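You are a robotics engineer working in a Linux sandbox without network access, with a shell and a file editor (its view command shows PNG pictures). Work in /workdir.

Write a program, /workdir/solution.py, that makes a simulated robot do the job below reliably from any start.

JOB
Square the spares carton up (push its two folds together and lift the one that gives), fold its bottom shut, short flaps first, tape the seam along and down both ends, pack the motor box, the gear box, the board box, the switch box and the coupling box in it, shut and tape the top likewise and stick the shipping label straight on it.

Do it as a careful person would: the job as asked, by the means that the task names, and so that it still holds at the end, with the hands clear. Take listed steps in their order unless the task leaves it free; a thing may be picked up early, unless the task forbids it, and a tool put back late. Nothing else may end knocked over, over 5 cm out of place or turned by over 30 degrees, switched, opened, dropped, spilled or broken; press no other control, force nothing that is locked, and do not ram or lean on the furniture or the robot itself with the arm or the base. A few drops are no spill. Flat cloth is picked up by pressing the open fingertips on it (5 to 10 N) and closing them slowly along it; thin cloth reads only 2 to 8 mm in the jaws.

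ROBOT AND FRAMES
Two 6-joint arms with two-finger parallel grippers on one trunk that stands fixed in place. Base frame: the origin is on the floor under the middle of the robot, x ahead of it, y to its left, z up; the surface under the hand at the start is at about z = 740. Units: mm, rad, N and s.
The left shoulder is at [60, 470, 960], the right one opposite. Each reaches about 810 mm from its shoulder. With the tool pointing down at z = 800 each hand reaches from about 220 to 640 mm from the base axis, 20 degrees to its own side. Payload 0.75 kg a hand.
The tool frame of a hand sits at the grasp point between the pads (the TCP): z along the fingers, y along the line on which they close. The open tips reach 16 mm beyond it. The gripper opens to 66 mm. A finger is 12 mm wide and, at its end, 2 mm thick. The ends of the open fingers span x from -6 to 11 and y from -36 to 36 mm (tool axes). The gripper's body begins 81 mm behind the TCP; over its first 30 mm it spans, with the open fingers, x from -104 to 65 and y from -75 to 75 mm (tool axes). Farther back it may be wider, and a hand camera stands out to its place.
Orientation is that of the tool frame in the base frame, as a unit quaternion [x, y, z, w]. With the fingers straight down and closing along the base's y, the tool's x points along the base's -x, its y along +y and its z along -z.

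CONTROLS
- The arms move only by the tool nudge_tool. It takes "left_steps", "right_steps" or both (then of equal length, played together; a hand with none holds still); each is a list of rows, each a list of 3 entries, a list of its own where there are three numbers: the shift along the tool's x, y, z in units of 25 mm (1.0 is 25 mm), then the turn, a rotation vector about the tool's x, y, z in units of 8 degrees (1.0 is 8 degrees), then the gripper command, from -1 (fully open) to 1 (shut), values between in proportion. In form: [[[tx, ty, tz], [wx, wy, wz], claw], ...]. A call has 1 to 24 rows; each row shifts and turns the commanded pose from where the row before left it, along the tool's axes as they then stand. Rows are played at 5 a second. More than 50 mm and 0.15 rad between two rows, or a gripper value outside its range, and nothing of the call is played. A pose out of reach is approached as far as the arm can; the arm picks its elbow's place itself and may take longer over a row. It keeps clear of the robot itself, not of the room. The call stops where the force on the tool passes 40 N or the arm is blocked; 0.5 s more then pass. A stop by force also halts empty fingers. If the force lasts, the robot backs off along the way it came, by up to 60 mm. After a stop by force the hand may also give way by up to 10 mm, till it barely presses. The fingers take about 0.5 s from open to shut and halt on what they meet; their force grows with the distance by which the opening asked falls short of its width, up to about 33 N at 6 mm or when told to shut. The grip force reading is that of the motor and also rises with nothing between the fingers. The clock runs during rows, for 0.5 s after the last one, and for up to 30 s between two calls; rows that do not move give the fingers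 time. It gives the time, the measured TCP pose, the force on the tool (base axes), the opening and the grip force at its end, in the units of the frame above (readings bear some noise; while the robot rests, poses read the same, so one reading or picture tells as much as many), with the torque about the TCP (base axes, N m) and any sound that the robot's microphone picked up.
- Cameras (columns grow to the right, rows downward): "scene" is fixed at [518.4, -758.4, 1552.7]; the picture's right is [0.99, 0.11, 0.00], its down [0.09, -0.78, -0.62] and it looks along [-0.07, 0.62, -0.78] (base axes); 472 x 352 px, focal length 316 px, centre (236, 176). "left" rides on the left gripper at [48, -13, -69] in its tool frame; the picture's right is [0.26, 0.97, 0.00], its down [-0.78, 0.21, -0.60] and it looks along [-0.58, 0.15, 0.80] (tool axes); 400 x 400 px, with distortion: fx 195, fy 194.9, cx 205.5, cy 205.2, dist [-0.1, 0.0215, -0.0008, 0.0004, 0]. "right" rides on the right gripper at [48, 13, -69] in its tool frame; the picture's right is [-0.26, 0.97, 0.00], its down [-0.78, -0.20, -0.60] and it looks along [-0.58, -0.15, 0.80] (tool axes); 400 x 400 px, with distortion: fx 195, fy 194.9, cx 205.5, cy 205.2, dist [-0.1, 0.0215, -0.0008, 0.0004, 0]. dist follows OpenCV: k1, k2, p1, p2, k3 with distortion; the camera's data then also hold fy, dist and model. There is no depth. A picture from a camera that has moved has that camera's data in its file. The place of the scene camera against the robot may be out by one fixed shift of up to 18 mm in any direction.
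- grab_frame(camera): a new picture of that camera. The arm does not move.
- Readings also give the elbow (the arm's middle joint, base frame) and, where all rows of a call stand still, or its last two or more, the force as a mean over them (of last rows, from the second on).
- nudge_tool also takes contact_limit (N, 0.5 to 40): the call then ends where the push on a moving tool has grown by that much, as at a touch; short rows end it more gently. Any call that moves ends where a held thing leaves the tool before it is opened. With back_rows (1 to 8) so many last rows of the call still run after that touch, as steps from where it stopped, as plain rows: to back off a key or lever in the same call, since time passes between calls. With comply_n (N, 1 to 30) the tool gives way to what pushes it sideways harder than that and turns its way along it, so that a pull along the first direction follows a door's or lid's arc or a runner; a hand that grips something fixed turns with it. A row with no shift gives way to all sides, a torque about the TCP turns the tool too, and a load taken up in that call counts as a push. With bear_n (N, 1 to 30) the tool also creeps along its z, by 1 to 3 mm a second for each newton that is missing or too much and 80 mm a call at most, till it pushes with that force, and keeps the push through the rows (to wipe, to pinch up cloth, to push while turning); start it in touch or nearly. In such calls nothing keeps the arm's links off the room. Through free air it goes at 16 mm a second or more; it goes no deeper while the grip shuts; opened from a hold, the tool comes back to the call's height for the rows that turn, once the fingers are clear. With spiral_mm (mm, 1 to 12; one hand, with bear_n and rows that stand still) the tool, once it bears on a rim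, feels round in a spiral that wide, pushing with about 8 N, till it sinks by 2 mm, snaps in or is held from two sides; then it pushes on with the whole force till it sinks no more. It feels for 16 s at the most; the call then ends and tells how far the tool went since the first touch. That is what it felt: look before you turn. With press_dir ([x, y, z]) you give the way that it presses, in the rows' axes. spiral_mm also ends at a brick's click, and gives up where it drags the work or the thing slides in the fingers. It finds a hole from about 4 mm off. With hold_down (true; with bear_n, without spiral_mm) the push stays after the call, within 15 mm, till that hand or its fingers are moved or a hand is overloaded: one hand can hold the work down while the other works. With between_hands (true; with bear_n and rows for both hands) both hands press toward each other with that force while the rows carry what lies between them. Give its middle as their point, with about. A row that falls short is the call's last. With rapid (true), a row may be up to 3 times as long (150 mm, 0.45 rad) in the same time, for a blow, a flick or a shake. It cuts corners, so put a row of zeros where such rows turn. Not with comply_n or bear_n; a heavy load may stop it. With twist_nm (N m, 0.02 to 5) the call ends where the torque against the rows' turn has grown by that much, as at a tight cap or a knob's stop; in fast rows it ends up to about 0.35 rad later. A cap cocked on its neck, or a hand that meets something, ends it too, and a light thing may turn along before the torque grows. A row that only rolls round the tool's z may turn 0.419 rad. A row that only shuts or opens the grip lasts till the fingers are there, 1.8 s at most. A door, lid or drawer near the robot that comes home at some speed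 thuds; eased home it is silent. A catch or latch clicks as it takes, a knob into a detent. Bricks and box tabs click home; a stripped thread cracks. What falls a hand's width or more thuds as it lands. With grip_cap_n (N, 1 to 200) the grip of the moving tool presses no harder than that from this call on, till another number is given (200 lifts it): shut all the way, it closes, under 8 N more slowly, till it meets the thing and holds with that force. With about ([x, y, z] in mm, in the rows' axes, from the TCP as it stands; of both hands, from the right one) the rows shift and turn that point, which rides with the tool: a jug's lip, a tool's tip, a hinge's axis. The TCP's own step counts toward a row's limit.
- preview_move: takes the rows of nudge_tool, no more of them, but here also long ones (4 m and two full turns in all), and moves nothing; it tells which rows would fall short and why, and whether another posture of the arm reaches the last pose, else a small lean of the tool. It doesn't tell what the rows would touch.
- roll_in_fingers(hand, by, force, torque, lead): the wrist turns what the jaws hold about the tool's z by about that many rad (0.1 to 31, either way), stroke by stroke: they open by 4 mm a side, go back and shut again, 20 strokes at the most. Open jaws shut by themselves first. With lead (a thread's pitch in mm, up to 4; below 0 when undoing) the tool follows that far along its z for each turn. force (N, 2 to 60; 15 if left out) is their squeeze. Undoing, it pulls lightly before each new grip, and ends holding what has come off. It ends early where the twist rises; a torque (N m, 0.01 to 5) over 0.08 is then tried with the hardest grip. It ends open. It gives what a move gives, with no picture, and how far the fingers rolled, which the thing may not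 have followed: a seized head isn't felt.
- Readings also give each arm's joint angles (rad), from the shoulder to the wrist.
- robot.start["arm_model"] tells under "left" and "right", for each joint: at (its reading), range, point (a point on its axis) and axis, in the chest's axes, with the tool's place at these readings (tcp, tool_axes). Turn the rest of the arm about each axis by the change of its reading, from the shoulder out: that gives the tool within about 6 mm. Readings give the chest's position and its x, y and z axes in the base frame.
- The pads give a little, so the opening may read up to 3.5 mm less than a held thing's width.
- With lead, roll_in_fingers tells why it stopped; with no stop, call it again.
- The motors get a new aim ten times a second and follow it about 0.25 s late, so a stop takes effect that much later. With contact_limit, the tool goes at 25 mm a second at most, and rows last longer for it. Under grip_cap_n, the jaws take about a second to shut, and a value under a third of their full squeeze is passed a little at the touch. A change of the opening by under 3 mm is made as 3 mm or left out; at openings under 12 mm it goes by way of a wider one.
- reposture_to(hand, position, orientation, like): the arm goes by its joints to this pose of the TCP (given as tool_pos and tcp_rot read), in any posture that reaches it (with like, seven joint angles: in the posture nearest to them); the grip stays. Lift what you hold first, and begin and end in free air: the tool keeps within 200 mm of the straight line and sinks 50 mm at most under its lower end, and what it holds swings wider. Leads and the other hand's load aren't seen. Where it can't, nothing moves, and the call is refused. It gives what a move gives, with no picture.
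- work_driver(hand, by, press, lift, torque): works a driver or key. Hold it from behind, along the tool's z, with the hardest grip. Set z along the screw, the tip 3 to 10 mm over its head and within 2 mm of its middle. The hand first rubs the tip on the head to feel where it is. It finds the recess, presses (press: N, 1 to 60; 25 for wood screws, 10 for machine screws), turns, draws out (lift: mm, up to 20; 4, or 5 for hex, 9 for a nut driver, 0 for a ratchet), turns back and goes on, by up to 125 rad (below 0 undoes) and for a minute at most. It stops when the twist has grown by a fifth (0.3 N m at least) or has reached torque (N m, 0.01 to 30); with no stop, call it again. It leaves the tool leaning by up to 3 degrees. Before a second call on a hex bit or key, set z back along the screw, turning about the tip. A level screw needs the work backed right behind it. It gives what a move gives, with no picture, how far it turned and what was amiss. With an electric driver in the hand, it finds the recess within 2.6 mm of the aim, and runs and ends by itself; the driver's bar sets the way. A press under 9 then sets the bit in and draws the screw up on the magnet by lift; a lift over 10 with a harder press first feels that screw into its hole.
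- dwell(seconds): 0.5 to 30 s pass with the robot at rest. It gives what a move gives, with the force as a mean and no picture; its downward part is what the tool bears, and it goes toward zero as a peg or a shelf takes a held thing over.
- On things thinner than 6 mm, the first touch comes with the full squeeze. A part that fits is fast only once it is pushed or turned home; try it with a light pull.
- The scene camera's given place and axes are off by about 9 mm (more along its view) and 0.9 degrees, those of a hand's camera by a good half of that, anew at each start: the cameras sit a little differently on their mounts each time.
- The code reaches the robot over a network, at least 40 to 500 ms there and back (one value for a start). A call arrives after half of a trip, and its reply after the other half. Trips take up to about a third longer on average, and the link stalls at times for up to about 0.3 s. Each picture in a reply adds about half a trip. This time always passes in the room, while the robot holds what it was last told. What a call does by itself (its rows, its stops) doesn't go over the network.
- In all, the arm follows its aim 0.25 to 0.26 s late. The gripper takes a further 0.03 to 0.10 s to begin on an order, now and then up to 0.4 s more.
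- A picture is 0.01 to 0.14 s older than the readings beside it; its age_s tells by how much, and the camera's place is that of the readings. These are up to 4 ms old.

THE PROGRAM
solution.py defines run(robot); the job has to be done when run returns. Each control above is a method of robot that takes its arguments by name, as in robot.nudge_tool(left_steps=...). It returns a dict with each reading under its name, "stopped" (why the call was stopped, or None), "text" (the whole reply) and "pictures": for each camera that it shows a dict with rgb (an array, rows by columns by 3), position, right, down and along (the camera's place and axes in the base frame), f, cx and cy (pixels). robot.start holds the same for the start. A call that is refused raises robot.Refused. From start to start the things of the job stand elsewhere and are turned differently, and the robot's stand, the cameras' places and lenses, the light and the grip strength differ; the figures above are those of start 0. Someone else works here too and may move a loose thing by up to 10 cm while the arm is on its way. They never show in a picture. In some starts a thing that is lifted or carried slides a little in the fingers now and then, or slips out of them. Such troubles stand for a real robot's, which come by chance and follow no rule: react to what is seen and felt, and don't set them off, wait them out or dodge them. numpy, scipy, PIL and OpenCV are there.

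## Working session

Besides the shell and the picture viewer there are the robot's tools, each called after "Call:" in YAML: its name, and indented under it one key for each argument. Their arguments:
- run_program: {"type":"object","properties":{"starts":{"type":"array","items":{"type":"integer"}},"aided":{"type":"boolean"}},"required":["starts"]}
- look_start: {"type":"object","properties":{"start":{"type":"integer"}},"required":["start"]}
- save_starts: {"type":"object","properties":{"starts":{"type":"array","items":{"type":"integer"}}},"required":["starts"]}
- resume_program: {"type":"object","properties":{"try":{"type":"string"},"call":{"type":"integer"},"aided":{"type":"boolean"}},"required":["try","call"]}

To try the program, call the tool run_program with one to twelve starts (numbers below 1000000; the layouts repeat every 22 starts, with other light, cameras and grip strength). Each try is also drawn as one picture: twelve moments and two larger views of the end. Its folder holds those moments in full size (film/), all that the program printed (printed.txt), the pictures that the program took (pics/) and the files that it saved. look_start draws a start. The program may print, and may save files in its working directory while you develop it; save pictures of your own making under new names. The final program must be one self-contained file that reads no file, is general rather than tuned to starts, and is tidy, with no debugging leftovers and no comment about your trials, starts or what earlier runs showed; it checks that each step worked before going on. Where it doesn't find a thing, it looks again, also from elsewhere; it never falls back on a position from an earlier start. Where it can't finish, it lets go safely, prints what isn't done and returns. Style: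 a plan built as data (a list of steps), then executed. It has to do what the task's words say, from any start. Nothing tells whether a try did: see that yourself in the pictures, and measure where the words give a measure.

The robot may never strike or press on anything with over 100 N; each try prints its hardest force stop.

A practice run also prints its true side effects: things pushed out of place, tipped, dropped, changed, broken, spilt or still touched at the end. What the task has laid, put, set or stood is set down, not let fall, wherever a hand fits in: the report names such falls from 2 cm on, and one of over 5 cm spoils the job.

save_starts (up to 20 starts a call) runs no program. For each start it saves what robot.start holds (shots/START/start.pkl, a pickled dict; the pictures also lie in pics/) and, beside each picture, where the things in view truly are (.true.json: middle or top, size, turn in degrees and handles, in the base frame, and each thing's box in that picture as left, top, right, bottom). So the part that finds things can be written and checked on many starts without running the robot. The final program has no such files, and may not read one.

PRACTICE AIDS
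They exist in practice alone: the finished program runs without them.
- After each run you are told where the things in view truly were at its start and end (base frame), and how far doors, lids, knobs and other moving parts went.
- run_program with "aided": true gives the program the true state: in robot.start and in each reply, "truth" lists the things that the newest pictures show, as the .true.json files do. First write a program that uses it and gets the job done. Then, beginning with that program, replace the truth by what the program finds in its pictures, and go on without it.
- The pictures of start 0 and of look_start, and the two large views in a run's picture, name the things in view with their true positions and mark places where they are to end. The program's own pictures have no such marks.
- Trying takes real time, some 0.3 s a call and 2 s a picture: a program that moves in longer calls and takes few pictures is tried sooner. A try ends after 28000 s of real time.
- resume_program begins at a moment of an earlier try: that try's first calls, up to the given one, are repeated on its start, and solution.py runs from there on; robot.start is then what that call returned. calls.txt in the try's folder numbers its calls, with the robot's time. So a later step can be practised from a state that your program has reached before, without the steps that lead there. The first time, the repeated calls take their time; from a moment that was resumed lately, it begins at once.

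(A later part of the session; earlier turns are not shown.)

```bash
cd /workdir; ls; ls src dev tools; wc -l src/*; cat src/m_flip.py; cat src/z_plan.py
```

```text
dev
pics
runs
shots
solution.py
src
start0
tools
v
dev:
b.py
cl.py
e1.py
e10.py
e11.py
e12.py
e13.py
e14.py
e15.py
e16.py
e17.py
e18.py
e19.py
e2.py
e20.py
e21.py
e22.py
e23.py
e24.py
e25.py
e26.py
e27.py
e28.py
e29.py
e3.py
e30.py
e31.py
e32.py
e33.py
e4.py
e40.py
e5.py
e6.py
e7.py
e8.py
e9.py
geo.py
gunlib.py
hook.py
lib.py
mk.py
mock.py
p
stand.py
starts.json
x1.py
x2.py
x3.py
x4.py
x5.py
x6.py
x7.py
x8.py
xlib.py

src:
a_geometry.py
b_things.py
c_vision.py
d_calibration.py
e_survey.py
f_arms.py
g_bench.py
h_prepare.py
i_boxes.py
j_erect.py
k_closing.py
l_taping.py
m_flip.py
y_site.py
z_plan.py

tools:
cam.py
e.py
jerr.py
jerr2.py
jfit.py
k.py
kfit.py
kfit2.py
kfit3.py
m.py
mont.py
plot.py
pnp.py
pnp2.py
top.py
truth.py
v.py
z.py
   301 src/a_geometry.py
   155 src/b_things.py
   225 src/c_vision.py
   133 src/d_calibration.py
   160 src/e_survey.py
   278 src/f_arms.py
   121 src/g_bench.py
    90 src/h_prepare.py
   169 src/i_boxes.py
   205 src/j_erect.py
   183 src/k_closing.py
   196 src/l_taping.py
    60 src/m_flip.py
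    43 src/y_site.py
    61 src/z_plan.py
  2380 total


# -------------------------------------------- steps: turning the carton over

TURNING_AXIS, TURNING_HEIGHT, SQUEEZE = -74.0, 170.0, 10.0


def turning_ways(carton, site):
    """Each hand's waypoints to squeeze the carton by its short walls and roll it onto the site.

    The left hand's two fingertips turn it; the right hand's shut ones are the pivot.
    """
    start = carton.at(0, 0, TURNING_AXIS)
    end = vec(*site[:2], TABLE - TURNING_AXIS)

    def grips(share, rise, clear, force):
        middle = start + (end - start) * share
        middle[2] += rise * (TABLE + TURNING_HEIGHT - middle[2])
        yaw = carton.yaw + (site[2] - carton.yaw) * share
        left, front, _ = yawed(yaw).T
        jaws = spin(left * -np.radians(15 + 180 * share)) @ front
        dip = 22 * cos(180 * share)
        turner = axes_zy(-left * cos(dip) - cross(left, jaws) * sin(dip), jaws)
        pivot = axes_zx(heading(yaw - 20, 40), -UP)
        reach = left * (LENGTH / 2 + BOARD + clear)
        return (pushing(touching(middle + reach, left, turner, 60), -left * force),
                pushing(touching(middle - reach, -left, pivot, SHUT), left * force))

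    stages = [grips(0, 0, 45, 0), grips(0, 0, 5, 0), grips(0, 0, 0, SQUEEZE)]
    stages += [grips(share, 1, 0, SQUEEZE) for share in np.linspace(0, 1, 13)]
    stages += [grips(1, 0, 0, SQUEEZE), grips(1, 0, 5, 0), grips(1, 0, 45, 0)]
    return dict(zip(HANDS, map(list, zip(*stages))))


def turn_carton_over(bench):
    for hand in HANDS:
        bench.rest(hand)
    see_standing(bench)
    for hand, way in turning_ways(bench.carton, bench.site).items():
        bench.enter(hand, way)
        bench.settle(hand)
    if see_standing(bench, ()) > 20:
        raise Failed('the carton has been moved')
    ways = turning_ways(bench.carton, bench.site)

    def go(stages, stride):
        bench.together({hand: way[stages] for hand, way in ways.items()}, stride, 0.08)

    go(np.s_[:2], 10)
    go(np.s_[2:3], 5)
    if max(norm(bench.lag(hand)) for hand in HANDS) > 16:
        raise Failed('the hands do not meet the carton as they should')
    go(np.s_[3:4], 7)
    go(np.s_[4:-3], 12)
    go(np.s_[-3:-2], 6)
    go(np.s_[-2:], 6)
    bench.put_carton(Carton.standing(*bench.site, shut_below=True))
    for hand in HANDS:
        bench.rest(hand)
    see_standing(bench)


# ---------------------------------------------------------------- the plan

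def back_off(bench):
    """Let go of everything and take both hands out of the way."""
    for hand, arm in bench.arms.items():
        try:
            if len(arm.held) and bench.gap(hand) > 5:
                continue
            arm.hold(NOTHING)
            if bench.room(hand, arm.aim, OPEN) < 25:
                here = bench.pose(hand)
                bench.move(hand, [drawn_back(here, 0, max(arm.gap, 30))] * 2
                           + [shifted(drawn_back(here, 70, max(arm.gap, 30)), UP * 30)], 15)
            bench.rest(hand)
        except Failed as trouble:
            print(f'the {hand} hand could not back off: {trouble}')


@dataclass
class Step:
    purpose: str
    action: callable
    arguments: tuple = ()
    tries: int = 3


PLAN = [
    Step('calibrate the arms and cameras', calibrate),
    Step('find the things on the table', survey),
    *[Step('clear the boxes off the work place', park_box)] * len(BOXES),
    Step('choose a site for the carton', choose_site, tries=1),
    Step('square the carton and stand it up', erect_carton),
    *[Step('fold the bottom shut', fold, tries=1)
      for fold in (fold_right_flap, fold_left_flap, fold_back_flap, fold_front_flap)],
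    Step('take the tape gun', take_gun),
    *[Step('tape the bottom', part, tries=1) for part in (tape_far_end, tape_seam, tape_near_end)],
    Step('put the tape gun back', return_gun),
    Step('turn the carton over', turn_carton_over),
]


def perform(bench, step):
    for _ in range(step.tries):
        try:
            step.action(bench, *step.arguments)
            return True
        except Failed as trouble:
            print(f'trouble in "{step.purpose}": {trouble}')
            back_off(bench)
    return False


def run(robot):
    bench = Bench(robot)
    for index, step in enumerate(PLAN):
        if not perform(bench, step):
            print('not done:', '; '.join(dict.fromkeys(left.purpose for left in PLAN[index:])))
            return
    print('done')
```

```bash
cd /workdir; cat src/a_geometry.py src/b_things.py
```

```text
"""Erect, tape, pack, close and label the spares carton with two arms.

Lengths are in mm. Joint angles are in rad, all other angles in degrees.
A pose is (position, axes), with the frame's axes as the columns of a matrix.
"""
import copy
import itertools
from dataclasses import dataclass, replace

import cv2
import numpy as np
from scipy.ndimage import map_coordinates, uniform_filter1d
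from scipy.optimize import least_squares
from scipy.spatial.transform import Rotation

HANDS = ('left', 'right')
OTHER = {'left': 'right', 'right': 'left'}
TABLE = 740.0
UP = np.array([0.0, 0.0, 1.0])
SIGNS = np.array(list(itertools.product((-1.0, 1.0), repeat=3)))
LATTICE = np.array(list(itertools.product((-1.0, 0.0, 1.0), repeat=3)))


class Failed(Exception):
    """A step did not have the result it should have."""


class Slipped(Failed):
    """A held thing has left the fingers."""


# ---------------------------------------------------------------- geometry

def vec(*values):
    return np.array(values, float)


def norm(v):
    return float(np.linalg.norm(v))


def unit(v):
    return np.asarray(v, float) / norm(v)


def cross(a, b):
    return vec(a[1] * b[2] - a[2] * b[1], a[2] * b[0] - a[0] * b[2], a[0] * b[1] - a[1] * b[0])


def sin(degrees):
    return np.sin(np.radians(degrees))


def cos(degrees):
    return np.cos(np.radians(degrees))


def heading(yaw, dip=0.0):
    """Unit vector along the compass angle yaw, pointing down by dip."""
    return vec(cos(yaw) * cos(dip), sin(yaw) * cos(dip), -sin(dip))


def bearing(v):
    return float(np.degrees(np.arctan2(v[1], v[0])))


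def ramp(value, zero, one):
    return np.clip((value - zero) / (one - zero), 0, 1)


def turn(axis, rad):
    """Rotation about coordinate axis 0, 1 or 2; rad may be an array."""
    i, j = (axis + 1) % 3, (axis + 2) % 3
    m = np.zeros(np.shape(rad) + (3, 3))
    m[..., axis, axis] = 1
    m[..., i, i] = m[..., j, j] = np.cos(rad)
    m[..., j, i] = np.sin(rad)
    m[..., i, j] = -m[..., j, i]
    return m


def yawed(yaw):
    return turn(2, np.radians(yaw))


def spin(rotation_vector):
    return cv2.Rodrigues(np.array(rotation_vector, float))[0]


def spin_of(axes):
    return Rotation.from_matrix(axes).as_rotvec()


def axes_zx(z, x):
    z = unit(z)
    x = unit(x - z * (x @ z))
    return np.column_stack([x, cross(z, x), z])


def axes_zy(z, y):
    z = unit(z)
    y = unit(y - z * (y @ z))
    return np.column_stack([cross(y, z), y, z])


def compose(a, b):
    return a[0] + a[1] @ b[0], a[1] @ b[1]


def invert(a):
    return -a[1].T @ a[0], a[1].T


def shifted(pose, shift):
    return (pose[0] + shift,) + tuple(pose[1:])


def between(a, b, stride, swing):
    """Poses from a (left out) to b, at most stride mm and swing rad apart."""
    return blend(a, b, step_count(a, b, stride, swing))


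def step_count(a, b, stride, swing):
    need = max(norm(b[0] - a[0]) / stride, norm(spin_of(a[1].T @ b[1])) / swing)
    return max(1, int(np.ceil(need - 1e-6)))


def blend(a, b, count):
    twist = spin_of(a[1].T @ b[1])
    return [(a[0] + (b[0] - a[0]) * t, a[1] @ spin(twist * t))
            for t in np.arange(1, count + 1) / count]


def block(centre, axes, size):
    """A cuboid as four rows: its centre and its three half edges."""
    return np.vstack([centre, (axes * np.asarray(size, float) / 2).T])


def corners(blocks):
    blocks = np.asarray(blocks)
    return blocks[..., :1, :] + SIGNS @ blocks[..., 1:, :]


def room_to_blocks(balls, blocks):
    """Distance of each ball (x, y, z, radius) from the nearest block."""
    blocks = np.asarray(blocks)
    half = np.linalg.norm(blocks[:, 1:], axis=2)
    edges = blocks[:, 1:] / half[..., None]
    along = (balls[..., :3] @ edges.reshape(-1, 3).T).reshape(balls.shape[:-1] + half.shape)
    out = np.abs(along - np.einsum('nij,nj->ni', edges, blocks[:, 0])) - half
    distance = np.linalg.norm(np.maximum(out, 0), axis=-1) + np.minimum(out.max(-1), 0)
    return distance.min(-1) - balls[..., 3]


def room_between(blocks, others):
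    """Distance between two sets of blocks, going by points spread over them."""
    def spread(parts):
        points = np.asarray(parts)[:, :1] + LATTICE @ np.asarray(parts)[:, 1:]
        return np.insert(points.reshape(-1, 3), 3, 0, axis=1)
    return min(room_to_blocks(spread(blocks), others).min(),
               room_to_blocks(spread(others), blocks).min())


def room_to_balls(balls, others):
    """Distance of each ball from the nearest of the other balls."""
    a, b = balls[..., :3], others[:, :3]
    square = (a * a).sum(-1)[..., None] + (b * b).sum(-1) - 2 * a @ b.T
    return (np.sqrt(np.maximum(square, 0)) - others[:, 3]).min(-1) - balls[..., 3]


# -------------------------------------------------------------- kinematics

SHOULDER = {'left': vec(60, 470, 960), 'right': vec(60, -470, 960)}
MIRROR = {'left': vec(-1, 1, 1, -1, 1, -1), 'right': np.ones(6)}
CAMERA = {'left': vec(48, -13, -69), 'right': vec(48, 13, -69)}
UPPER_ARM, FOREARM, HAND_LENGTH, CRANK = 305.9, 300.0, 199.7, 0.1974
REACH = 600.0
LOWEST = vec(-3.054, -1.815, 0.035, -3.054, -1.833, -3.054)
HIGHEST = vec(3.054, 1.222, 3.107, 3.054, 2.199, 3.054)
TOOL_IN_WRIST = np.array([[0, 0, 1.0], [0, 1, 0], [-1, 0, 0]])
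OPEN, SHUT = 66.0, 0.0
TIP = 16.0
FINGER_SHAPE = vec(-1.6, 8.3, 0, 2, -24.8, 21.4, 6.4, 29.4)
PLATFORM = block(vec(-120, 0, 783), np.eye(3), (600, 1400, 100))


def joints(reading, hand):
    angles = reading[f'{hand}_joint angles']
    return vec(*angles[:2], *angles[3:]) * MIRROR[hand]


def links(hand, q):
    """Tool position and axes, elbow, wrist and joint axes; q may be a stack of postures."""
    q = np.asarray(q, float)
    waist = turn(2, q[..., 0])
    elbow = SHOULDER[hand] + (waist @ turn(1, q[..., 1] + CRANK))[..., 2] * UPPER_ARM
    forearm = waist @ turn(1, q[..., 1] + q[..., 2] - np.pi / 2)
    wrist = elbow + forearm[..., 0] * FOREARM
    rolled = forearm @ turn(0, q[..., 3])
    axes = rolled @ turn(1, q[..., 4]) @ turn(0, q[..., 5]) @ TOOL_IN_WRIST
    hinges = (waist[..., 2], waist[..., 1], waist[..., 1], forearm[..., 0], rolled[..., 1],
              axes[..., 2])
    return wrist + axes[..., 2] * HAND_LENGTH, axes, elbow, wrist, hinges


def forward(hand, q):
    return links(hand, q)[:2]


def inverse(hand, pose, flipped):
    """Joint angles for a tool pose, and how far the wrist is from the shoulder."""
    wrist = pose[0] - pose[1][:, 2] * HAND_LENGTH - SHOULDER[hand]
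    span = norm(wrist)
    length = np.clip(span, 20, UPPER_ARM + FOREARM - 1e-6)
    slope = np.arctan2(np.hypot(wrist[0], wrist[1]), wrist[2])
    inner = np.arccos((UPPER_ARM ** 2 + length ** 2 - FOREARM ** 2) / (2 * UPPER_ARM * length))
    outer = np.arccos((FOREARM ** 2 + length ** 2 - UPPER_ARM ** 2) / (2 * FOREARM * length))
    waist, shoulder = np.arctan2(wrist[1], wrist[0]), slope - inner - CRANK
    elbow = slope + outer - shoulder
    rest = (turn(2, waist) @ turn(1, shoulder + elbow - np.pi / 2)).T @ pose[1] @ TOOL_IN_WRIST.T
    side = -1 if flipped else 1
    bend = side * np.arccos(np.clip(rest[0, 0], -1, 1))
    roll = np.arctan2(side * rest[1, 0], -side * rest[2, 0])
    twist = np.arctan2(side * rest[0, 1], side * rest[0, 2])
    return vec(waist, shoulder, elbow, roll, bend, twist), span


def follow(hand, poses, flipped, offset):
    """Postures along straight moves through the poses, and about how many mm they have to spare."""
    fine = [poses[0]] + [p for a, b in zip(poses, poses[1:]) for p in between(a, b, 30, 0.15)]
    path, spans = zip(*(inverse(hand, pose, flipped) for pose in fine))
    path = np.array(path)
    jump = np.abs(np.diff(path, axis=0)).max(initial=0)
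    read = path - offset
    spare = min((read - LOWEST).min() - 0.03, (HIGHEST - read).min() - 0.03,
                np.abs(read[:, 4]).min() - 0.12, 0.8 - jump)
    return path, min(spare * 200, REACH - max(spans))


def joint_torques(hand, q, forces):
    """Joint torques (N m) of forces given as (point, force, number of joints that bear it)."""
    _, _, elbow, wrist, hinges = links(hand, q)
    pivots = [SHOULDER[hand]] * 2 + [elbow] + [wrist] * 3
    torque = np.zeros(6)
    for point, force, count in forces:
        for j in range(count):
            torque[j] += cross(point - pivots[j], force) @ hinges[j] / 1000
    return torque


def hand_balls(hand, gap):
    """The gripper as balls in its tool frame; the first FINGER_BALLS are the fingers."""
    balls = []
    for z, side in itertools.product((13, 4, -6, -18, -32, -46, -62), (-1, 1)):
        share = min(1, (TIP - z) / 64)
        radius = 1 + 10 * share
        spread = (6 + 22 * share if z > -55 else 19) - radius
        balls += [(x + 1, side * (gap / 2 + 6 * share + radius), z, radius + 1)
                  for x in (-spread, 0, spread)]
    balls += [(x, y, -91, 15) for x in (-7, 7) for y in np.linspace(-63, 63, 7)]
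    balls += [(-8, 0, -122, 28), (-8, 0, -150, 28), (0, 0, -180, 26), (0, 0, -200, 28),
              (-45, 0, -115, 20), (-62, 0, -110, 21), (-82, 0, -107, 27),
              (30, CAMERA[hand][1], -84, 9), (49, CAMERA[hand][1], -75, 14)]
    return np.array(balls, float)


FINGER_BALLS = 42
FOREARM_BALLS = np.array([(0.12, 36), (0.25, 38), (0.38, 30), (0.5, 26), (0.62, 26), (0.75, 30),
                          (0.88, 36), (1, 40)])
UPPER_ARM_BALLS = np.array([(0.15, 36), (0.3, 36), (0.45, 36), (0.6, 36), (0.75, 36), (0.9, 40)])


def arm_balls(hand, q, on_tool):
    """The whole arm as balls in the base frame, beginning with the balls on_tool."""
    position, axes, elbow, wrist, _ = (np.asarray(part) for part in links(hand, q))
    centres = [position[..., None, :] + on_tool[:, :3] @ np.swapaxes(axes, -1, -2)]
    for start, end, balls in ((wrist, elbow, FOREARM_BALLS),
                              (elbow, SHOULDER[hand], UPPER_ARM_BALLS)):
        centres.append(start[..., None, :] + balls[:, :1] * (end - start)[..., None, :])
    centres = np.concatenate(centres, axis=-2)
    radii = np.concatenate([on_tool[:, 3], FOREARM_BALLS[:, 1], UPPER_ARM_BALLS[:, 1]])
    radii = np.broadcast_to(radii[:, None], centres.shape[:-1] + (1,))
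    return np.concatenate([centres, radii], axis=-1)


def touching(point, normal, axes, gap, across=0.0):
    """Waypoint that sets the fingers' end (across: along the jaws' line) on a face."""
    corner = np.interp(axes[:, 0] @ normal, (-0.2, 0.2), FINGER_SHAPE[1::-1])
    return point - axes @ vec(corner, across, TIP), axes, gap


def pushing(waypoint, force):
    return tuple(waypoint[:3]) + (force,)


def force_of(waypoint):
    return waypoint[3] if len(waypoint) > 3 else np.zeros(3)


def drawn_back(waypoint, distance, gap):
    return waypoint[0] - waypoint[1][:, 2] * distance, waypoint[1], gap


# ------------------------------------------------------------------ things

BOXES = {'motor box': ('blue', (92, 48, 46)), 'gear box': ('yellow', (62, 50, 32)),
         'board box': ('green', (75, 50, 22)), 'switch box': ('red', (56, 40, 26)),
         'coupling box': ('white', (56, 38, 30))}
LENGTH, WIDTH, BOARD, FLAP = 240.0, 170.0, 4.0, 86.0
LONG_CREASE, SHORT_CREASE = 50.5, 46.5
SIDES = ('left', 'right', 'front', 'back')
FEEDER_SIZE, LABEL_SIZE, LABEL_AHEAD = (118, 120, 75), (114, 76), 25.0


@dataclass
class Carton:
    """The carton as a tube with a flap at either end of each wall.

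    Its axes run toward the left (short) wall, toward the front (long) wall and along the tube,
    toward the upper flaps. The flaps' angles are in the order of SIDES; 90 is shut.
    """
    centre: np.ndarray
    axes: np.ndarray
    opening: float = 90.0
    upper: tuple = (0, 0, 0, 0)
    lower: tuple = (0, 0, 0, 0)

    @classmethod
    def lying(cls, x, y, yaw, opening):
        """Lying on the long wall whose middle is at (x, y); yaw points to its left."""
        left = heading(yaw)
        rise = UP * sin(opening) - left * cos(opening)
        centre = vec(x, y, TABLE + BOARD) + rise * WIDTH / 2
        return cls(centre, np.column_stack([left, -UP, cross(UP, left)]), opening)

    @classmethod
    def standing(cls, x, y, yaw, opening=90.0, upper=(0, 0, 0, 0), shut_below=False):
        height = LONG_CREASE + (1 if shut_below else FLAP + 1)
        return cls(vec(x, y, TABLE + height), yawed(yaw), opening, tuple(upper),
                   (90 * shut_below,) * 4)

    @property
    def yaw(self):
        return bearing(self.axes[:, 0])

    @property
    def shut_below(self):
        return any(self.lower)

    def wall(self, side):
        """Middle of a wall's inner face, its outward normal, direction, length and half height."""
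        left, front, _ = self.axes.T
        across = front * sin(self.opening) + left * cos(self.opening)
        if side in ('left', 'right'):
            sign = 1 if side == 'left' else -1
            outward = sign * (left * sin(self.opening) - front * cos(self.opening))
            return self.centre + sign * left * LENGTH / 2, outward, across, WIDTH, SHORT_CREASE
        sign = 1 if side == 'front' else -1
        return self.centre + sign * across * WIDTH / 2, sign * front, left, LENGTH, LONG_CREASE

    def blocks(self):
        """The four walls, then the upper and the lower flaps."""
        walls, flaps, axis = [], {1: [], -1: []}, self.axes[:, 2]
        for side, upper, lower in zip(SIDES, self.upper, self.lower):
            middle, outward, along, length, half = self.wall(side)
            walls.append([middle + outward * BOARD / 2, along * length / 2, axis * half,
                          outward * BOARD / 2])
            for end, angle in ((1, upper), (-1, lower)):
                radial = end * axis * cos(angle) - outward * sin(angle)
                face = outward * cos(angle) + end * axis * sin(angle)
                crease = middle + outward * BOARD / 2 + end * axis * (half - sin(angle))
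                flaps[end].append([crease + radial * FLAP / 2, along * (length / 2 - 3),
                                   radial * FLAP / 2, face * BOARD / 2])
        return np.array(walls + flaps[1] + flaps[-1])

    def opened(self, opening):
        """The same tube with another opening and its back wall where it is."""
        other = replace(self, opening=opening)
        return replace(other, centre=self.centre + self.wall('back')[0] - other.wall('back')[0])

    def folded(self, **angles):
        return replace(self, upper=tuple(angles.get(s, a) for s, a in zip(SIDES, self.upper)))

    def at(self, left, front, above):
        """A point given along the carton's axes, from the middle of its shut upper face."""
        return self.centre + self.axes @ vec(left, front, above + LONG_CREASE + 1)

    def flap(self, side, angle, along, radius):
        """A point inside an upper flap, with the flap's radial, normal and crease directions."""
        middle, outward, crease, _, half = self.wall(side)
        axis = self.axes[:, 2]
        radial = axis * cos(angle) - outward * sin(angle)
        point = middle + outward * BOARD / 2 + axis * half + crease * along + radial * radius
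        return point, radial, outward * cos(angle) + axis * sin(angle), crease

    def pinch(self, side, angle, along, lean, gap=SHUT, radius=70):
        """Waypoint that holds a flap by its faces; the hand leans along the crease."""
        point, radial, _, crease = self.flap(side, angle, along, radius)
        return point, axes_zx(-radial * cos(lean) - crease * sin(lean), crease), gap

    def press(self, side, angle, along, radius, axes, gap=SHUT, across=0.0):
        """Waypoint with a fingertip that holds a flap at a fold angle against its spring."""
        point, radial, normal, _ = self.flap(side, angle, along, radius)
        spring = self.wall(side)[3] * (0.65 + 0.006 * angle) / radius * (angle >= 0)
        return pushing(touching(point + normal * BOARD / 2, normal, axes, gap, across),
                       -spring * (normal + 0.4 * cos(angle) * radial))

    def stroke(self, side, angle, along, lean, tilt, gap, radius=56, finger=1):
        """Waypoint with the hand as in a pinch at angle tilt and one fingertip on the flap.

        finger is 1 for the one that such a pinch has outside the flap, -1 for the other.
        """
        axes = self.pinch(side, tilt, along, lean)[1]
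        outer = np.sign(axes[:, 1] @ self.flap(side, tilt, along, radius)[2])
        return self.press(side, angle, along, radius, axes, gap, finger * outer * gap / 2)


def box_block(size, x, y, yaw, floor=TABLE):
    return block(vec(x, y, floor + size[2] / 2), yawed(yaw), size)


def label_block(x, y, yaw):
    """The label on its feeder; yaw points from the free end to the feeder's back."""
    return box_block(LABEL_SIZE + (0.4,), x, y, yaw, TABLE + FEEDER_SIZE[2])


def feeder_block(x, y, yaw):
    return box_block(FEEDER_SIZE, *(vec(x, y, 0) + heading(yaw) * LABEL_AHEAD)[:2], yaw)


# The tape gun's frame: x from the handle to the roller, z along the roll's axle.
GUN_HEIGHT = 29.0
ROLL, ROLLER = vec(38, 7.5, 0), vec(141.5, -50.5, 0)
HANDLE = block(vec(-89, -17, 0), np.eye(3), (128, 22, 32))
ROUNDED_HANDLE = np.array([HANDLE[0] + vec(64, 4 + 7 * cos(a), 9 + 7 * sin(a)) * signs
                           for a in (0, 45, 90) for signs in itertools.product((-1, 1), repeat=3)])
HUB = np.array([ROLL + heading(a) * 37 + UP * 26 for a in range(0, 360, 15)])
GUN_BALLS = np.array(
    [(*ROLLER[:2], z, 12) for z in (-14, 0, 14)]
    + [(*(ROLL + heading(a) * 40)[:2], z, 15) for a in range(0, 360, 30) for z in (-12, 12)]
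    + [(x, -17, 0, 16) for x in np.linspace(-140, -30, 7)]
    + [(x, y, z, 10) for x, y in ((128, -22), (110, -35), (110, -10)) for z in (-18, 18)], float)


def gun_lying(x, y, yaw):
    return vec(x, y, TABLE + GUN_HEIGHT), yawed(yaw)


def gun_red_parts(pose):
    return [pose[0] + part @ pose[1].T for part in (ROUNDED_HANDLE, HUB)]


def gun_blocks(pose):
    parts = (HANDLE, block(ROLL, np.eye(3), (110, 110, 58)),
             block(vec(122, -32, 0), np.eye(3), (64, 62, 58)))
    return [np.vstack([pose[0] + pose[1] @ part[0], part[1:] @ pose[1].T]) for part in parts]
```

```bash
cd /workdir; cat src/f_arms.py src/g_bench.py
```

```text
# ------------------------------------------------------------------ motion

ROWS, ROW_SHIFT, ROW_TURN = 24, 49.5, 0.149
STIFFNESS = vec(76, 160, 220, 45, 42, 12)
GRAVITY = vec(0, 0, -9.81)
STRAIGHT_WRIST = 0.25
TRAVEL_ROOM = 22.0
TABLE_TOP = block(vec(700, -200, TABLE - 50), np.eye(3), (1000, 2200, 100))
NOTHING = np.zeros((0, 4))
UPRIGHT = (False,)


def joint_path(hand, route):
    """Postures along a route of postures, at most one row apart."""
    path = [route[0]]
    for a, b in zip(route, route[1:]):
        position, axes = forward(hand, np.linspace(a, b, 13))
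        shift = np.linalg.norm(np.diff(position, axis=0), axis=1).max()
        twist = np.linalg.norm(np.diff(axes, axis=0), axis=(1, 2)).max() / np.sqrt(2)
        count = int(np.ceil(max(12 * shift / 46, 12 * twist / 0.14, np.abs(b - a).max() / 0.2)))
        path += list(np.linspace(a, b, count + 1)[1:])


class Arm:
    """One arm's aim, what it holds, and the commands that get it there despite sag and friction."""

    def __init__(self, hand, aim):
        self.hand, self.aim, self.gap = hand, aim, OPEN
        self.sense, self.bias = np.zeros(6), np.zeros(6)
        self.command, self.command_known = forward(hand, aim), False
        self.force = np.zeros(3)
        self.hold(NOTHING)

    def hold(self, balls, mass=0.0, middle=np.zeros(3), contact=vec(0, 0, TIP)):
        """Say what the hand holds, and with which point it pushes; all in the tool frame."""
        self.held, self.mass, self.middle, self.contact = balls, mass, middle, contact

    @property
    def pose(self):
        return forward(self.hand, self.aim)

    @property
    def waypoint(self):
        return self.pose + (self.gap, self.force)

    @property
    def flipped(self):
        return self.aim[4] < 0

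    def balls(self, postures, gap):
        return arm_balls(self.hand, postures, np.vstack([self.held, hand_balls(self.hand, gap)]))

    def order(self, q, offset):
        """Take q as the aim; gives the joint angles to command for it."""
        self.sense = np.clip(self.sense + (q - self.aim) / 0.004, -1, 1)
        self.aim = q
        position, axes, elbow, wrist, _ = links(self.hand, q)
        own = joint_torques(self.hand, q, [
            (0.3 * SHOULDER[self.hand] + 0.7 * elbow, 0.8 * GRAVITY, 2),
            ((elbow + wrist) / 2, 0.75 * GRAVITY, 3), (wrist + axes[:, 2] * 75, 0.85 * GRAVITY, 6)])
        load = joint_torques(self.hand, q, [(position + axes @ self.middle, self.mass * GRAVITY, 6),
                                            (position + axes @ self.contact, -self.force, 6)])
        sag = own * vec(0, 0.0028, 0.0027, 0.017, 0.004, 0) + load / STIFFNESS
        friction = vec(0.0047, 0.0032 + 0.0012 * abs(own[1]), 0.008, 0.002, 0.0016, 0.005)
        command = q - offset - sag - self.bias + friction * self.sense
        command[2] = max(command[2], CRANK + 0.2)
        return command

    def row(self, q, gap, force, offset):
        """The row of nudge_tool that leads toward a posture, an opening and a push."""
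        self.force = force
        shift, axes = compose(invert(self.command), forward(self.hand, self.order(q, offset)))
        shift, twist = (np.round(step * limit / max(limit, norm(step)), 6)
                        for step, limit in ((shift, ROW_SHIFT), (spin_of(axes), ROW_TURN)))
        self.command, self.gap = compose(self.command, (shift, spin(twist))), gap
        return [(shift / 25).tolist(), (twist / np.radians(8)).tolist(), float(1 - 2 * gap / OPEN)]


class Rig:
    """The robot in true coordinates.

    A waypoint is (position, axes, opening of the fingers), and may have a force to push with.
    """

    def __init__(self, robot):
        self.robot, self.reading = robot, robot.start
        self.calibration = Calibration(robot.start)
        self.arms = {hand: Arm(hand, joints(robot.start, hand)) for hand in HANDS}
        self.things = {'table': [TABLE_TOP], 'platform': [PLATFORM]}
        self.random = np.random.default_rng(1)
        self.heard = ''

    def posture(self, hand):
        return joints(self.reading, hand) + self.calibration.offset[hand]

    def pose(self, hand):
        return forward(hand, self.posture(hand))

    def gap(self, hand):
        return self.reading[f'{hand}_finger_gap']

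    def lag(self, hand):
        """How far the point with which the tool pushes is from where it should be."""
        arm, (position, axes) = self.arms[hand], self.pose(hand)
        return position - arm.pose[0] + (axes - arm.pose[1]) @ arm.contact

    def look(self, camera, shrink=1):
        self.reading = {**self.reading, **self.robot.grab_frame(camera=camera)}
        view = self.calibration.place(View(self.reading, camera, shrink))
        for hand, arm in self.arms.items():
            view.hide_balls(arm.balls(self.posture(hand), SHUT)[:len(arm.held)], 8)
        return view

    def call(self, control, hands, **arguments):
        """Use a control that moves; after a stop, the arms carry on from where they are."""
        try:
            self.reading = getattr(self.robot, control)(**arguments)
            self.heard += self.reading.get('heard') or ''
            trouble = self.reading['stopped']
            if not trouble and 'out of reach' in self.reading['text']:
                trouble = 'a pose was out of reach'
        except self.robot.Refused as refusal:
            trouble = f'refused: {refusal}'
        if trouble:
            for hand in hands:
                arm = self.arms[hand]
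                arm.aim, arm.force = self.posture(hand), np.zeros(3)
                arm.sense, arm.bias = np.zeros(6), np.zeros(6)
                arm.command, arm.command_known = forward(hand, joints(self.reading, hand)), False
            raise (Slipped if 'left the tool' in trouble else Failed)(trouble)

    def play(self, stages, **options):
        """Run each hand through its list of (posture, opening, force), one row for each."""
        for first in range(0, min(map(len, stages.values())), ROWS):
            rows = {f'{hand}_steps': [self.arms[hand].row(*state, self.calibration.offset[hand])
                                      for state in stage[first:first + ROWS]]
                    for hand, stage in stages.items()}
            self.call('nudge_tool', stages, **rows, **options)

    def reposture(self, hand, q):
        arm = self.arms[hand]
        command = arm.order(q, self.calibration.offset[hand])
        arm.command, arm.command_known = forward(hand, command), True
        self.call('reposture_to', [hand], hand=hand, position=arm.command[0].tolist(),
                  orientation=Rotation.from_matrix(arm.command[1]).as_quat().tolist(),
                  like=np.insert(command * MIRROR[hand], 2, 0).tolist())

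    def together(self, paths, stride=36.0, swing=0.12, **options):
        """Straight moves through each hand's waypoints, at most stride mm and swing rad a row."""
        if not all(map(len, paths.values())):
            return
        paths = {hand: [self.arms[hand].waypoint] + list(points) for hand, points in paths.items()}
        counts = np.max([[max(step_count(a, b, stride, swing),
                              int(2.4 * norm(force_of(b) - force_of(a)) / stride))
                          for a, b in zip(points, points[1:])] for points in paths.values()], axis=0)
        stages = {hand: [] for hand in paths}
        for hand, points in paths.items():
            flipped = self.arms[hand].flipped
            if follow(hand, points, flipped, self.calibration.offset[hand])[1] < -6:
                raise Failed(f'the {hand} arm cannot follow its way')
            for a, b, count in zip(points, points[1:], counts):
                gaps = np.linspace(a[2] if min(a[2], b[2]) >= 12 else b[2], b[2], count + 1)
                forces = np.linspace(force_of(a), force_of(b), count + 1)
                postures = [inverse(hand, pose, flipped)[0] for pose in blend(a, b, count)]
                stages[hand] += zip(postures, gaps[1:], forces[1:])
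        self.play(stages, **options)

    def move(self, hand, points, stride=36.0, swing=0.12, **options):
        self.together({hand: points}, stride, swing, **options)

    def slide(self, hand, point, direction, stride):
        """Slide on a face to a waypoint, pushing along a direction as its friction asks."""
        for _ in range(6):
            self.move(hand, [point], stride)
            behind = -self.lag(hand) @ direction
            if abs(behind) < 6:
                return
            point = pushing(point, point[3] + direction * np.clip(behind / 5, -3, 3))
        raise Failed(f'the {hand} hand is held back')

    def shift(self, hand, shift, stride=36.0):
        self.move(hand, [shifted(self.arms[hand].waypoint[:3], shift)], stride)

    def grip(self, hand, gap, **options):
        arm = self.arms[hand]
        self.play({hand: [(arm.aim, gap, arm.force)] * 2}, **options)

    def settle(self, hand):
        """In free air, take out what is left of the arm's error."""
        arm = self.arms[hand]
        aim, arm.aim = arm.aim, self.posture(hand)
        arm.bias = arm.bias + arm.aim - aim
        self.play({hand: [(aim, arm.gap, arm.force)] * 2})

    def room(self, hand, postures, gap, touched=(), without=()):
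        """The arm's clearance in each posture; fingers and load may be touching some things."""
        arm, other = self.arms[hand], self.arms[OTHER[hand]]
        balls = arm.balls(postures, gap)
        room = np.full(balls.shape[:-1], 200.0)
        if 'arm' not in without:
            room = room_to_balls(balls, other.balls(other.aim, other.gap))
        tool = np.s_[..., :-len(FOREARM_BALLS) - len(UPPER_ARM_BALLS)]
        room[tool] = np.minimum(room, room_to_balls(balls, np.array([[*SHOULDER[hand], 110]])))[tool]
        for first, names in ((0, set(self.things) - set(touched)),
                             (len(arm.held) + FINGER_BALLS, set(self.things) & set(touched))):
            blocks = [part for name in names - set(without) for part in self.things[name]]
            if blocks:
                room[..., first:] = np.minimum(room[..., first:],
                                               room_to_blocks(balls[..., first:, :], blocks))
        return room.min(-1)

    def path_through(self, hand, points, flips):
        """Postures through the waypoints with the handier of the wrist's two ways, and the slack."""
        aim, offset = self.arms[hand].aim, self.calibration.offset[hand]
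        return max((follow(hand, points, flipped, offset) for flipped in flips),
                   key=lambda way: min(way[1], 20) - np.abs(way[0][0] - aim).sum() / 2)

    def ease(self, hand, points, touched=(), without=('arm',), flips=(False, True)):
        """The margin, in mm, by which an arm can follow waypoints clear of everything."""
        path, slack = self.path_through(hand, points, flips)
        if slack < 0:
            return slack
        gap = max(point[2] for point in points)
        return min(slack, self.room(hand, path, gap, touched, without).min())

    def route(self, hand, goal, gap):
        """Postures of a free way: the straight one, ever higher ones, then ones that swerve."""
        ends = np.array([self.arms[hand].aim, goal])
        room_at_ends = self.room(hand, ends, gap)
        lift, inset = vec(0, -1, 0, 0, 0, 0), vec(1, 1, 3, 1, 1, 1) / 10
        lifts = sorted(itertools.product((0, 0.12, 0.25, 0.45), repeat=2), key=sum)
        least, best_vias, best_path = np.inf, None, None
        for attempt in range(400):
            if attempt < len(lifts):
                vias = np.linspace(*(ends + np.outer(lifts[attempt], lift)), 3)
            else:
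                swerve = self.random.normal(size=(3, 6)) * vec(3, 2, 3, 5, 4, 5) * [[1], [3], [1]]
                vias = np.clip(best_vias + swerve * self.random.uniform(0.05, 0.5) / 10,
                               LOWEST + inset, HIGHEST - inset)
            path = joint_path(hand, [ends[0], *vias, goal])
            away = np.abs(path[:, None] - ends).max(2)
            need = np.minimum(TRAVEL_ROOM, (room_at_ends - 2 + 40 * away).min(1))
            lack = (need - self.room(hand, path, gap)).max() + 100 * (path < LOWEST).any()
            if lack <= 0:
                return path
            if lack + len(path) / 10 < least:
                least, best_vias, best_path = lack + len(path) / 10, vias, path
        if least - len(best_path) / 10 > TRAVEL_ROOM / 2:
            raise Failed(f'no free way for the {hand} arm')
        return best_path

    def travel(self, hand, goal, gap):
        """Go to a posture by a free way; rows cannot straighten the wrist, so repostures do that."""
        arm = self.arms[hand]
        path, stage = self.route(hand, goal, gap), []
        arm.bias, arm.force = np.zeros(6), np.zeros(3)
        if not arm.command_known:
            self.reposture(hand, arm.aim)
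        bent = np.abs(path[:, 4]) > STRAIGHT_WRIST
        bent[[0, -1]] = True
        for i in np.flatnonzero(bent)[1:]:
            if bent[i - 1] and path[i - 1, 4] * path[i, 4] > 0:
                stage.append((path[i], gap, arm.force))
            else:
                self.play({hand: stage})
                self.reposture(hand, path[i])
                stage = []
        self.play({hand: stage + [(goal, gap, arm.force)]})

    def enter(self, hand, points, flips=(False, True)):
        """Go to the first of the waypoints, in a posture from which the others can be followed."""
        path, slack = self.path_through(hand, points, flips)
        if slack < -5:
            raise Failed(f'out of the {hand} arm\'s reach')
        self.travel(hand, path[0], points[0][2])


# --------------------------------------------------------------- the bench

UNSEEN = [block(vec(600, -200, TABLE + 40), np.eye(3), (800, 2200, 80)),
          block(vec(880, -400, TABLE + 140), np.eye(3), (400, 900, 280))]


def looking(hand, eye, target, roll=0.0):
    """Waypoint with the hand's camera at eye and the target seen clear of the fingers."""
    axes = axes_zx(target - eye, SHOULDER[hand] - eye - UP * 300) @ turn(2, roll)
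    axes = axes @ turn(1, 0.44) @ turn(0, -CAMERA[hand][1] / 83)
    return eye - axes @ CAMERA[hand], axes, OPEN


def shade(balls, eye, points):
    """The share of the points that the balls hide from an eye."""
    rays, offsets = points - eye, balls[:, :3] - eye
    along = offsets @ (rays / np.linalg.norm(rays, axis=1, keepdims=True)).T
    return ((offsets ** 2).sum(1)[:, None] - along ** 2 < (balls[:, 3:] + 12) ** 2).any(0).mean()


def nearer_hand(point):
    return min(HANDS, key=lambda hand: norm(point[:2] - SHOULDER[hand][:2]))


class Bench(Rig):
    """The robot together with what it has seen of the things on the table."""

    def __init__(self, robot):
        super().__init__(robot)
        self.things['unseen'] = UNSEEN
        self.carton = self.gun = self.gun_home = self.gun_grip = self.label = self.site = None
        self.depth = self.clear = None
        self.packed, self.gun_aside = [], 0.0

    def put_carton(self, carton):
        self.carton, self.things['carton'] = carton, list(carton.blocks())

    def put_gun(self, place):
        self.gun, self.things['gun'] = place, gun_blocks(gun_lying(*place))

    def put_label(self, place):
        self.label, self.things['feeder'] = place, [feeder_block(*place), label_block(*place)]

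    def loose(self, without=()):
        """The blocks of what stands on the table."""
        return [part for name, blocks in self.things.items() for part in blocks
                if name not in ('table', 'platform', 'unseen', *without)]

    def rest(self, hand):
        """Move an arm aside, to where it hides little of the carton from the scene camera."""
        arm, side = self.arms[hand], np.sign(SHOULDER[hand][1])
        points = (corners(self.things['carton']).reshape(-1, 3) if self.carton
                  else np.insert(GRID[30:90:10, 120:240:10].reshape(-1, 2), 2, TABLE, axis=1))
        postures = [vec(side * waist, -0.45, 1.9, 0, 1.2, 0) for waist in (-0.1, 0.25, 0.6, 0.95)]
        eye = self.calibration.scene[0]
        goal = min(postures, key=lambda q: shade(arm.balls(q, OPEN), eye, points) + side * q[0] / 30)
        if np.abs(goal - arm.aim).max() > 0.15:
            self.travel(hand, goal, OPEN)

    def make_way(self, hand, points):
        """Send the other arm aside if it is near where this one is to go."""
        path = self.path_through(hand, points, (False, True))[0]
        if self.room(hand, path, OPEN, without=self.things).min() < 70:
            self.rest(OTHER[hand])

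    def peek(self, target, height=300.0, hand=None, toward=None):
        """A hand camera's view of a point from above."""
        hand = hand or nearer_hand(target)
        toward = unit((SHOULDER[hand] - target) * (1, 1, 0)) if toward is None else toward
        for back, higher in itertools.product(range(80, 600, 60), (0, 60)):
            point = looking(hand, target + UP * (height + higher) + toward * back, target)
            if self.ease(hand, [point], flips=(False,)) > 15:
                self.make_way(hand, [point])
                self.enter(hand, [point], (False,))
                return self.look(hand)
        raise Failed('no place to look from')

    def sight_of(self, view, name, colour):
        """The evidence for a thing in a view, with all other known things hidden."""
        others = self.loose([name] + self.packed)
        if others:
            view.hide_pieces(list(corners(others)), 2)
        return Sight.of(view, colour)

    def see_carton(self, make, guess, spread, free_hands=HANDS):
        """Find the carton as make(values); where the view is poor, look again and from elsewhere."""
        guess, spread = vec(*guess), vec(*spread)
        centre, views = make(guess).centre, []
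        for attempt in range(3):
            if attempt == 1:
                for hand in free_hands:
                    self.rest(hand)
                views = [self.look(hand, 2) for hand in HANDS if hand not in free_hands
                         and not len(self.arms[hand].held)
                         and norm(self.pose(hand)[0] - centre) < 330]
            if attempt == 2:
                views += [self.peek(centre, 260, hand) for hand in free_hands[-1:]]
            sights = [self.sight_of(view, 'carton', 'brown')
                      for view in views + [self.look('scene')]]
            wider = spread * np.where(np.arange(len(spread)) < 3, 1 + attempt, 1)
            match = locate(lambda v: corners(make(v).blocks()), guess, wider, sights)
            doubt = np.diag(np.linalg.inv(match.information + np.diag(wider ** -2))) ** 0.5
            last_word = attempt >= 1 + bool(free_hands)
            if match.good(0.7 - 0.05 * attempt, 45) and doubt[:3].max() < 1.2 + 3 * last_word:
                self.put_carton(make(match.values))
                return match.values
        raise Failed('the carton does not show where or as it should be')

    def see_box(self, name, views, reach):
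        """Look for a box in the views, within reach of where it was; True if it is found."""
        allowed = (self.depth > 0) & ~cells_near(self.loose([name]), 3)
        if self.gun is not None:
            allowed &= ~cells_near(gun_blocks(gun_lying(*self.gun)), 30)
        if name in self.things:
            allowed &= cells_near(self.things[name], reach)
        found = find_box(name, views, allowed, any_way_up=reach > 200)
        if found is not None:
            self.things[name] = [found]
        return found is not None
```

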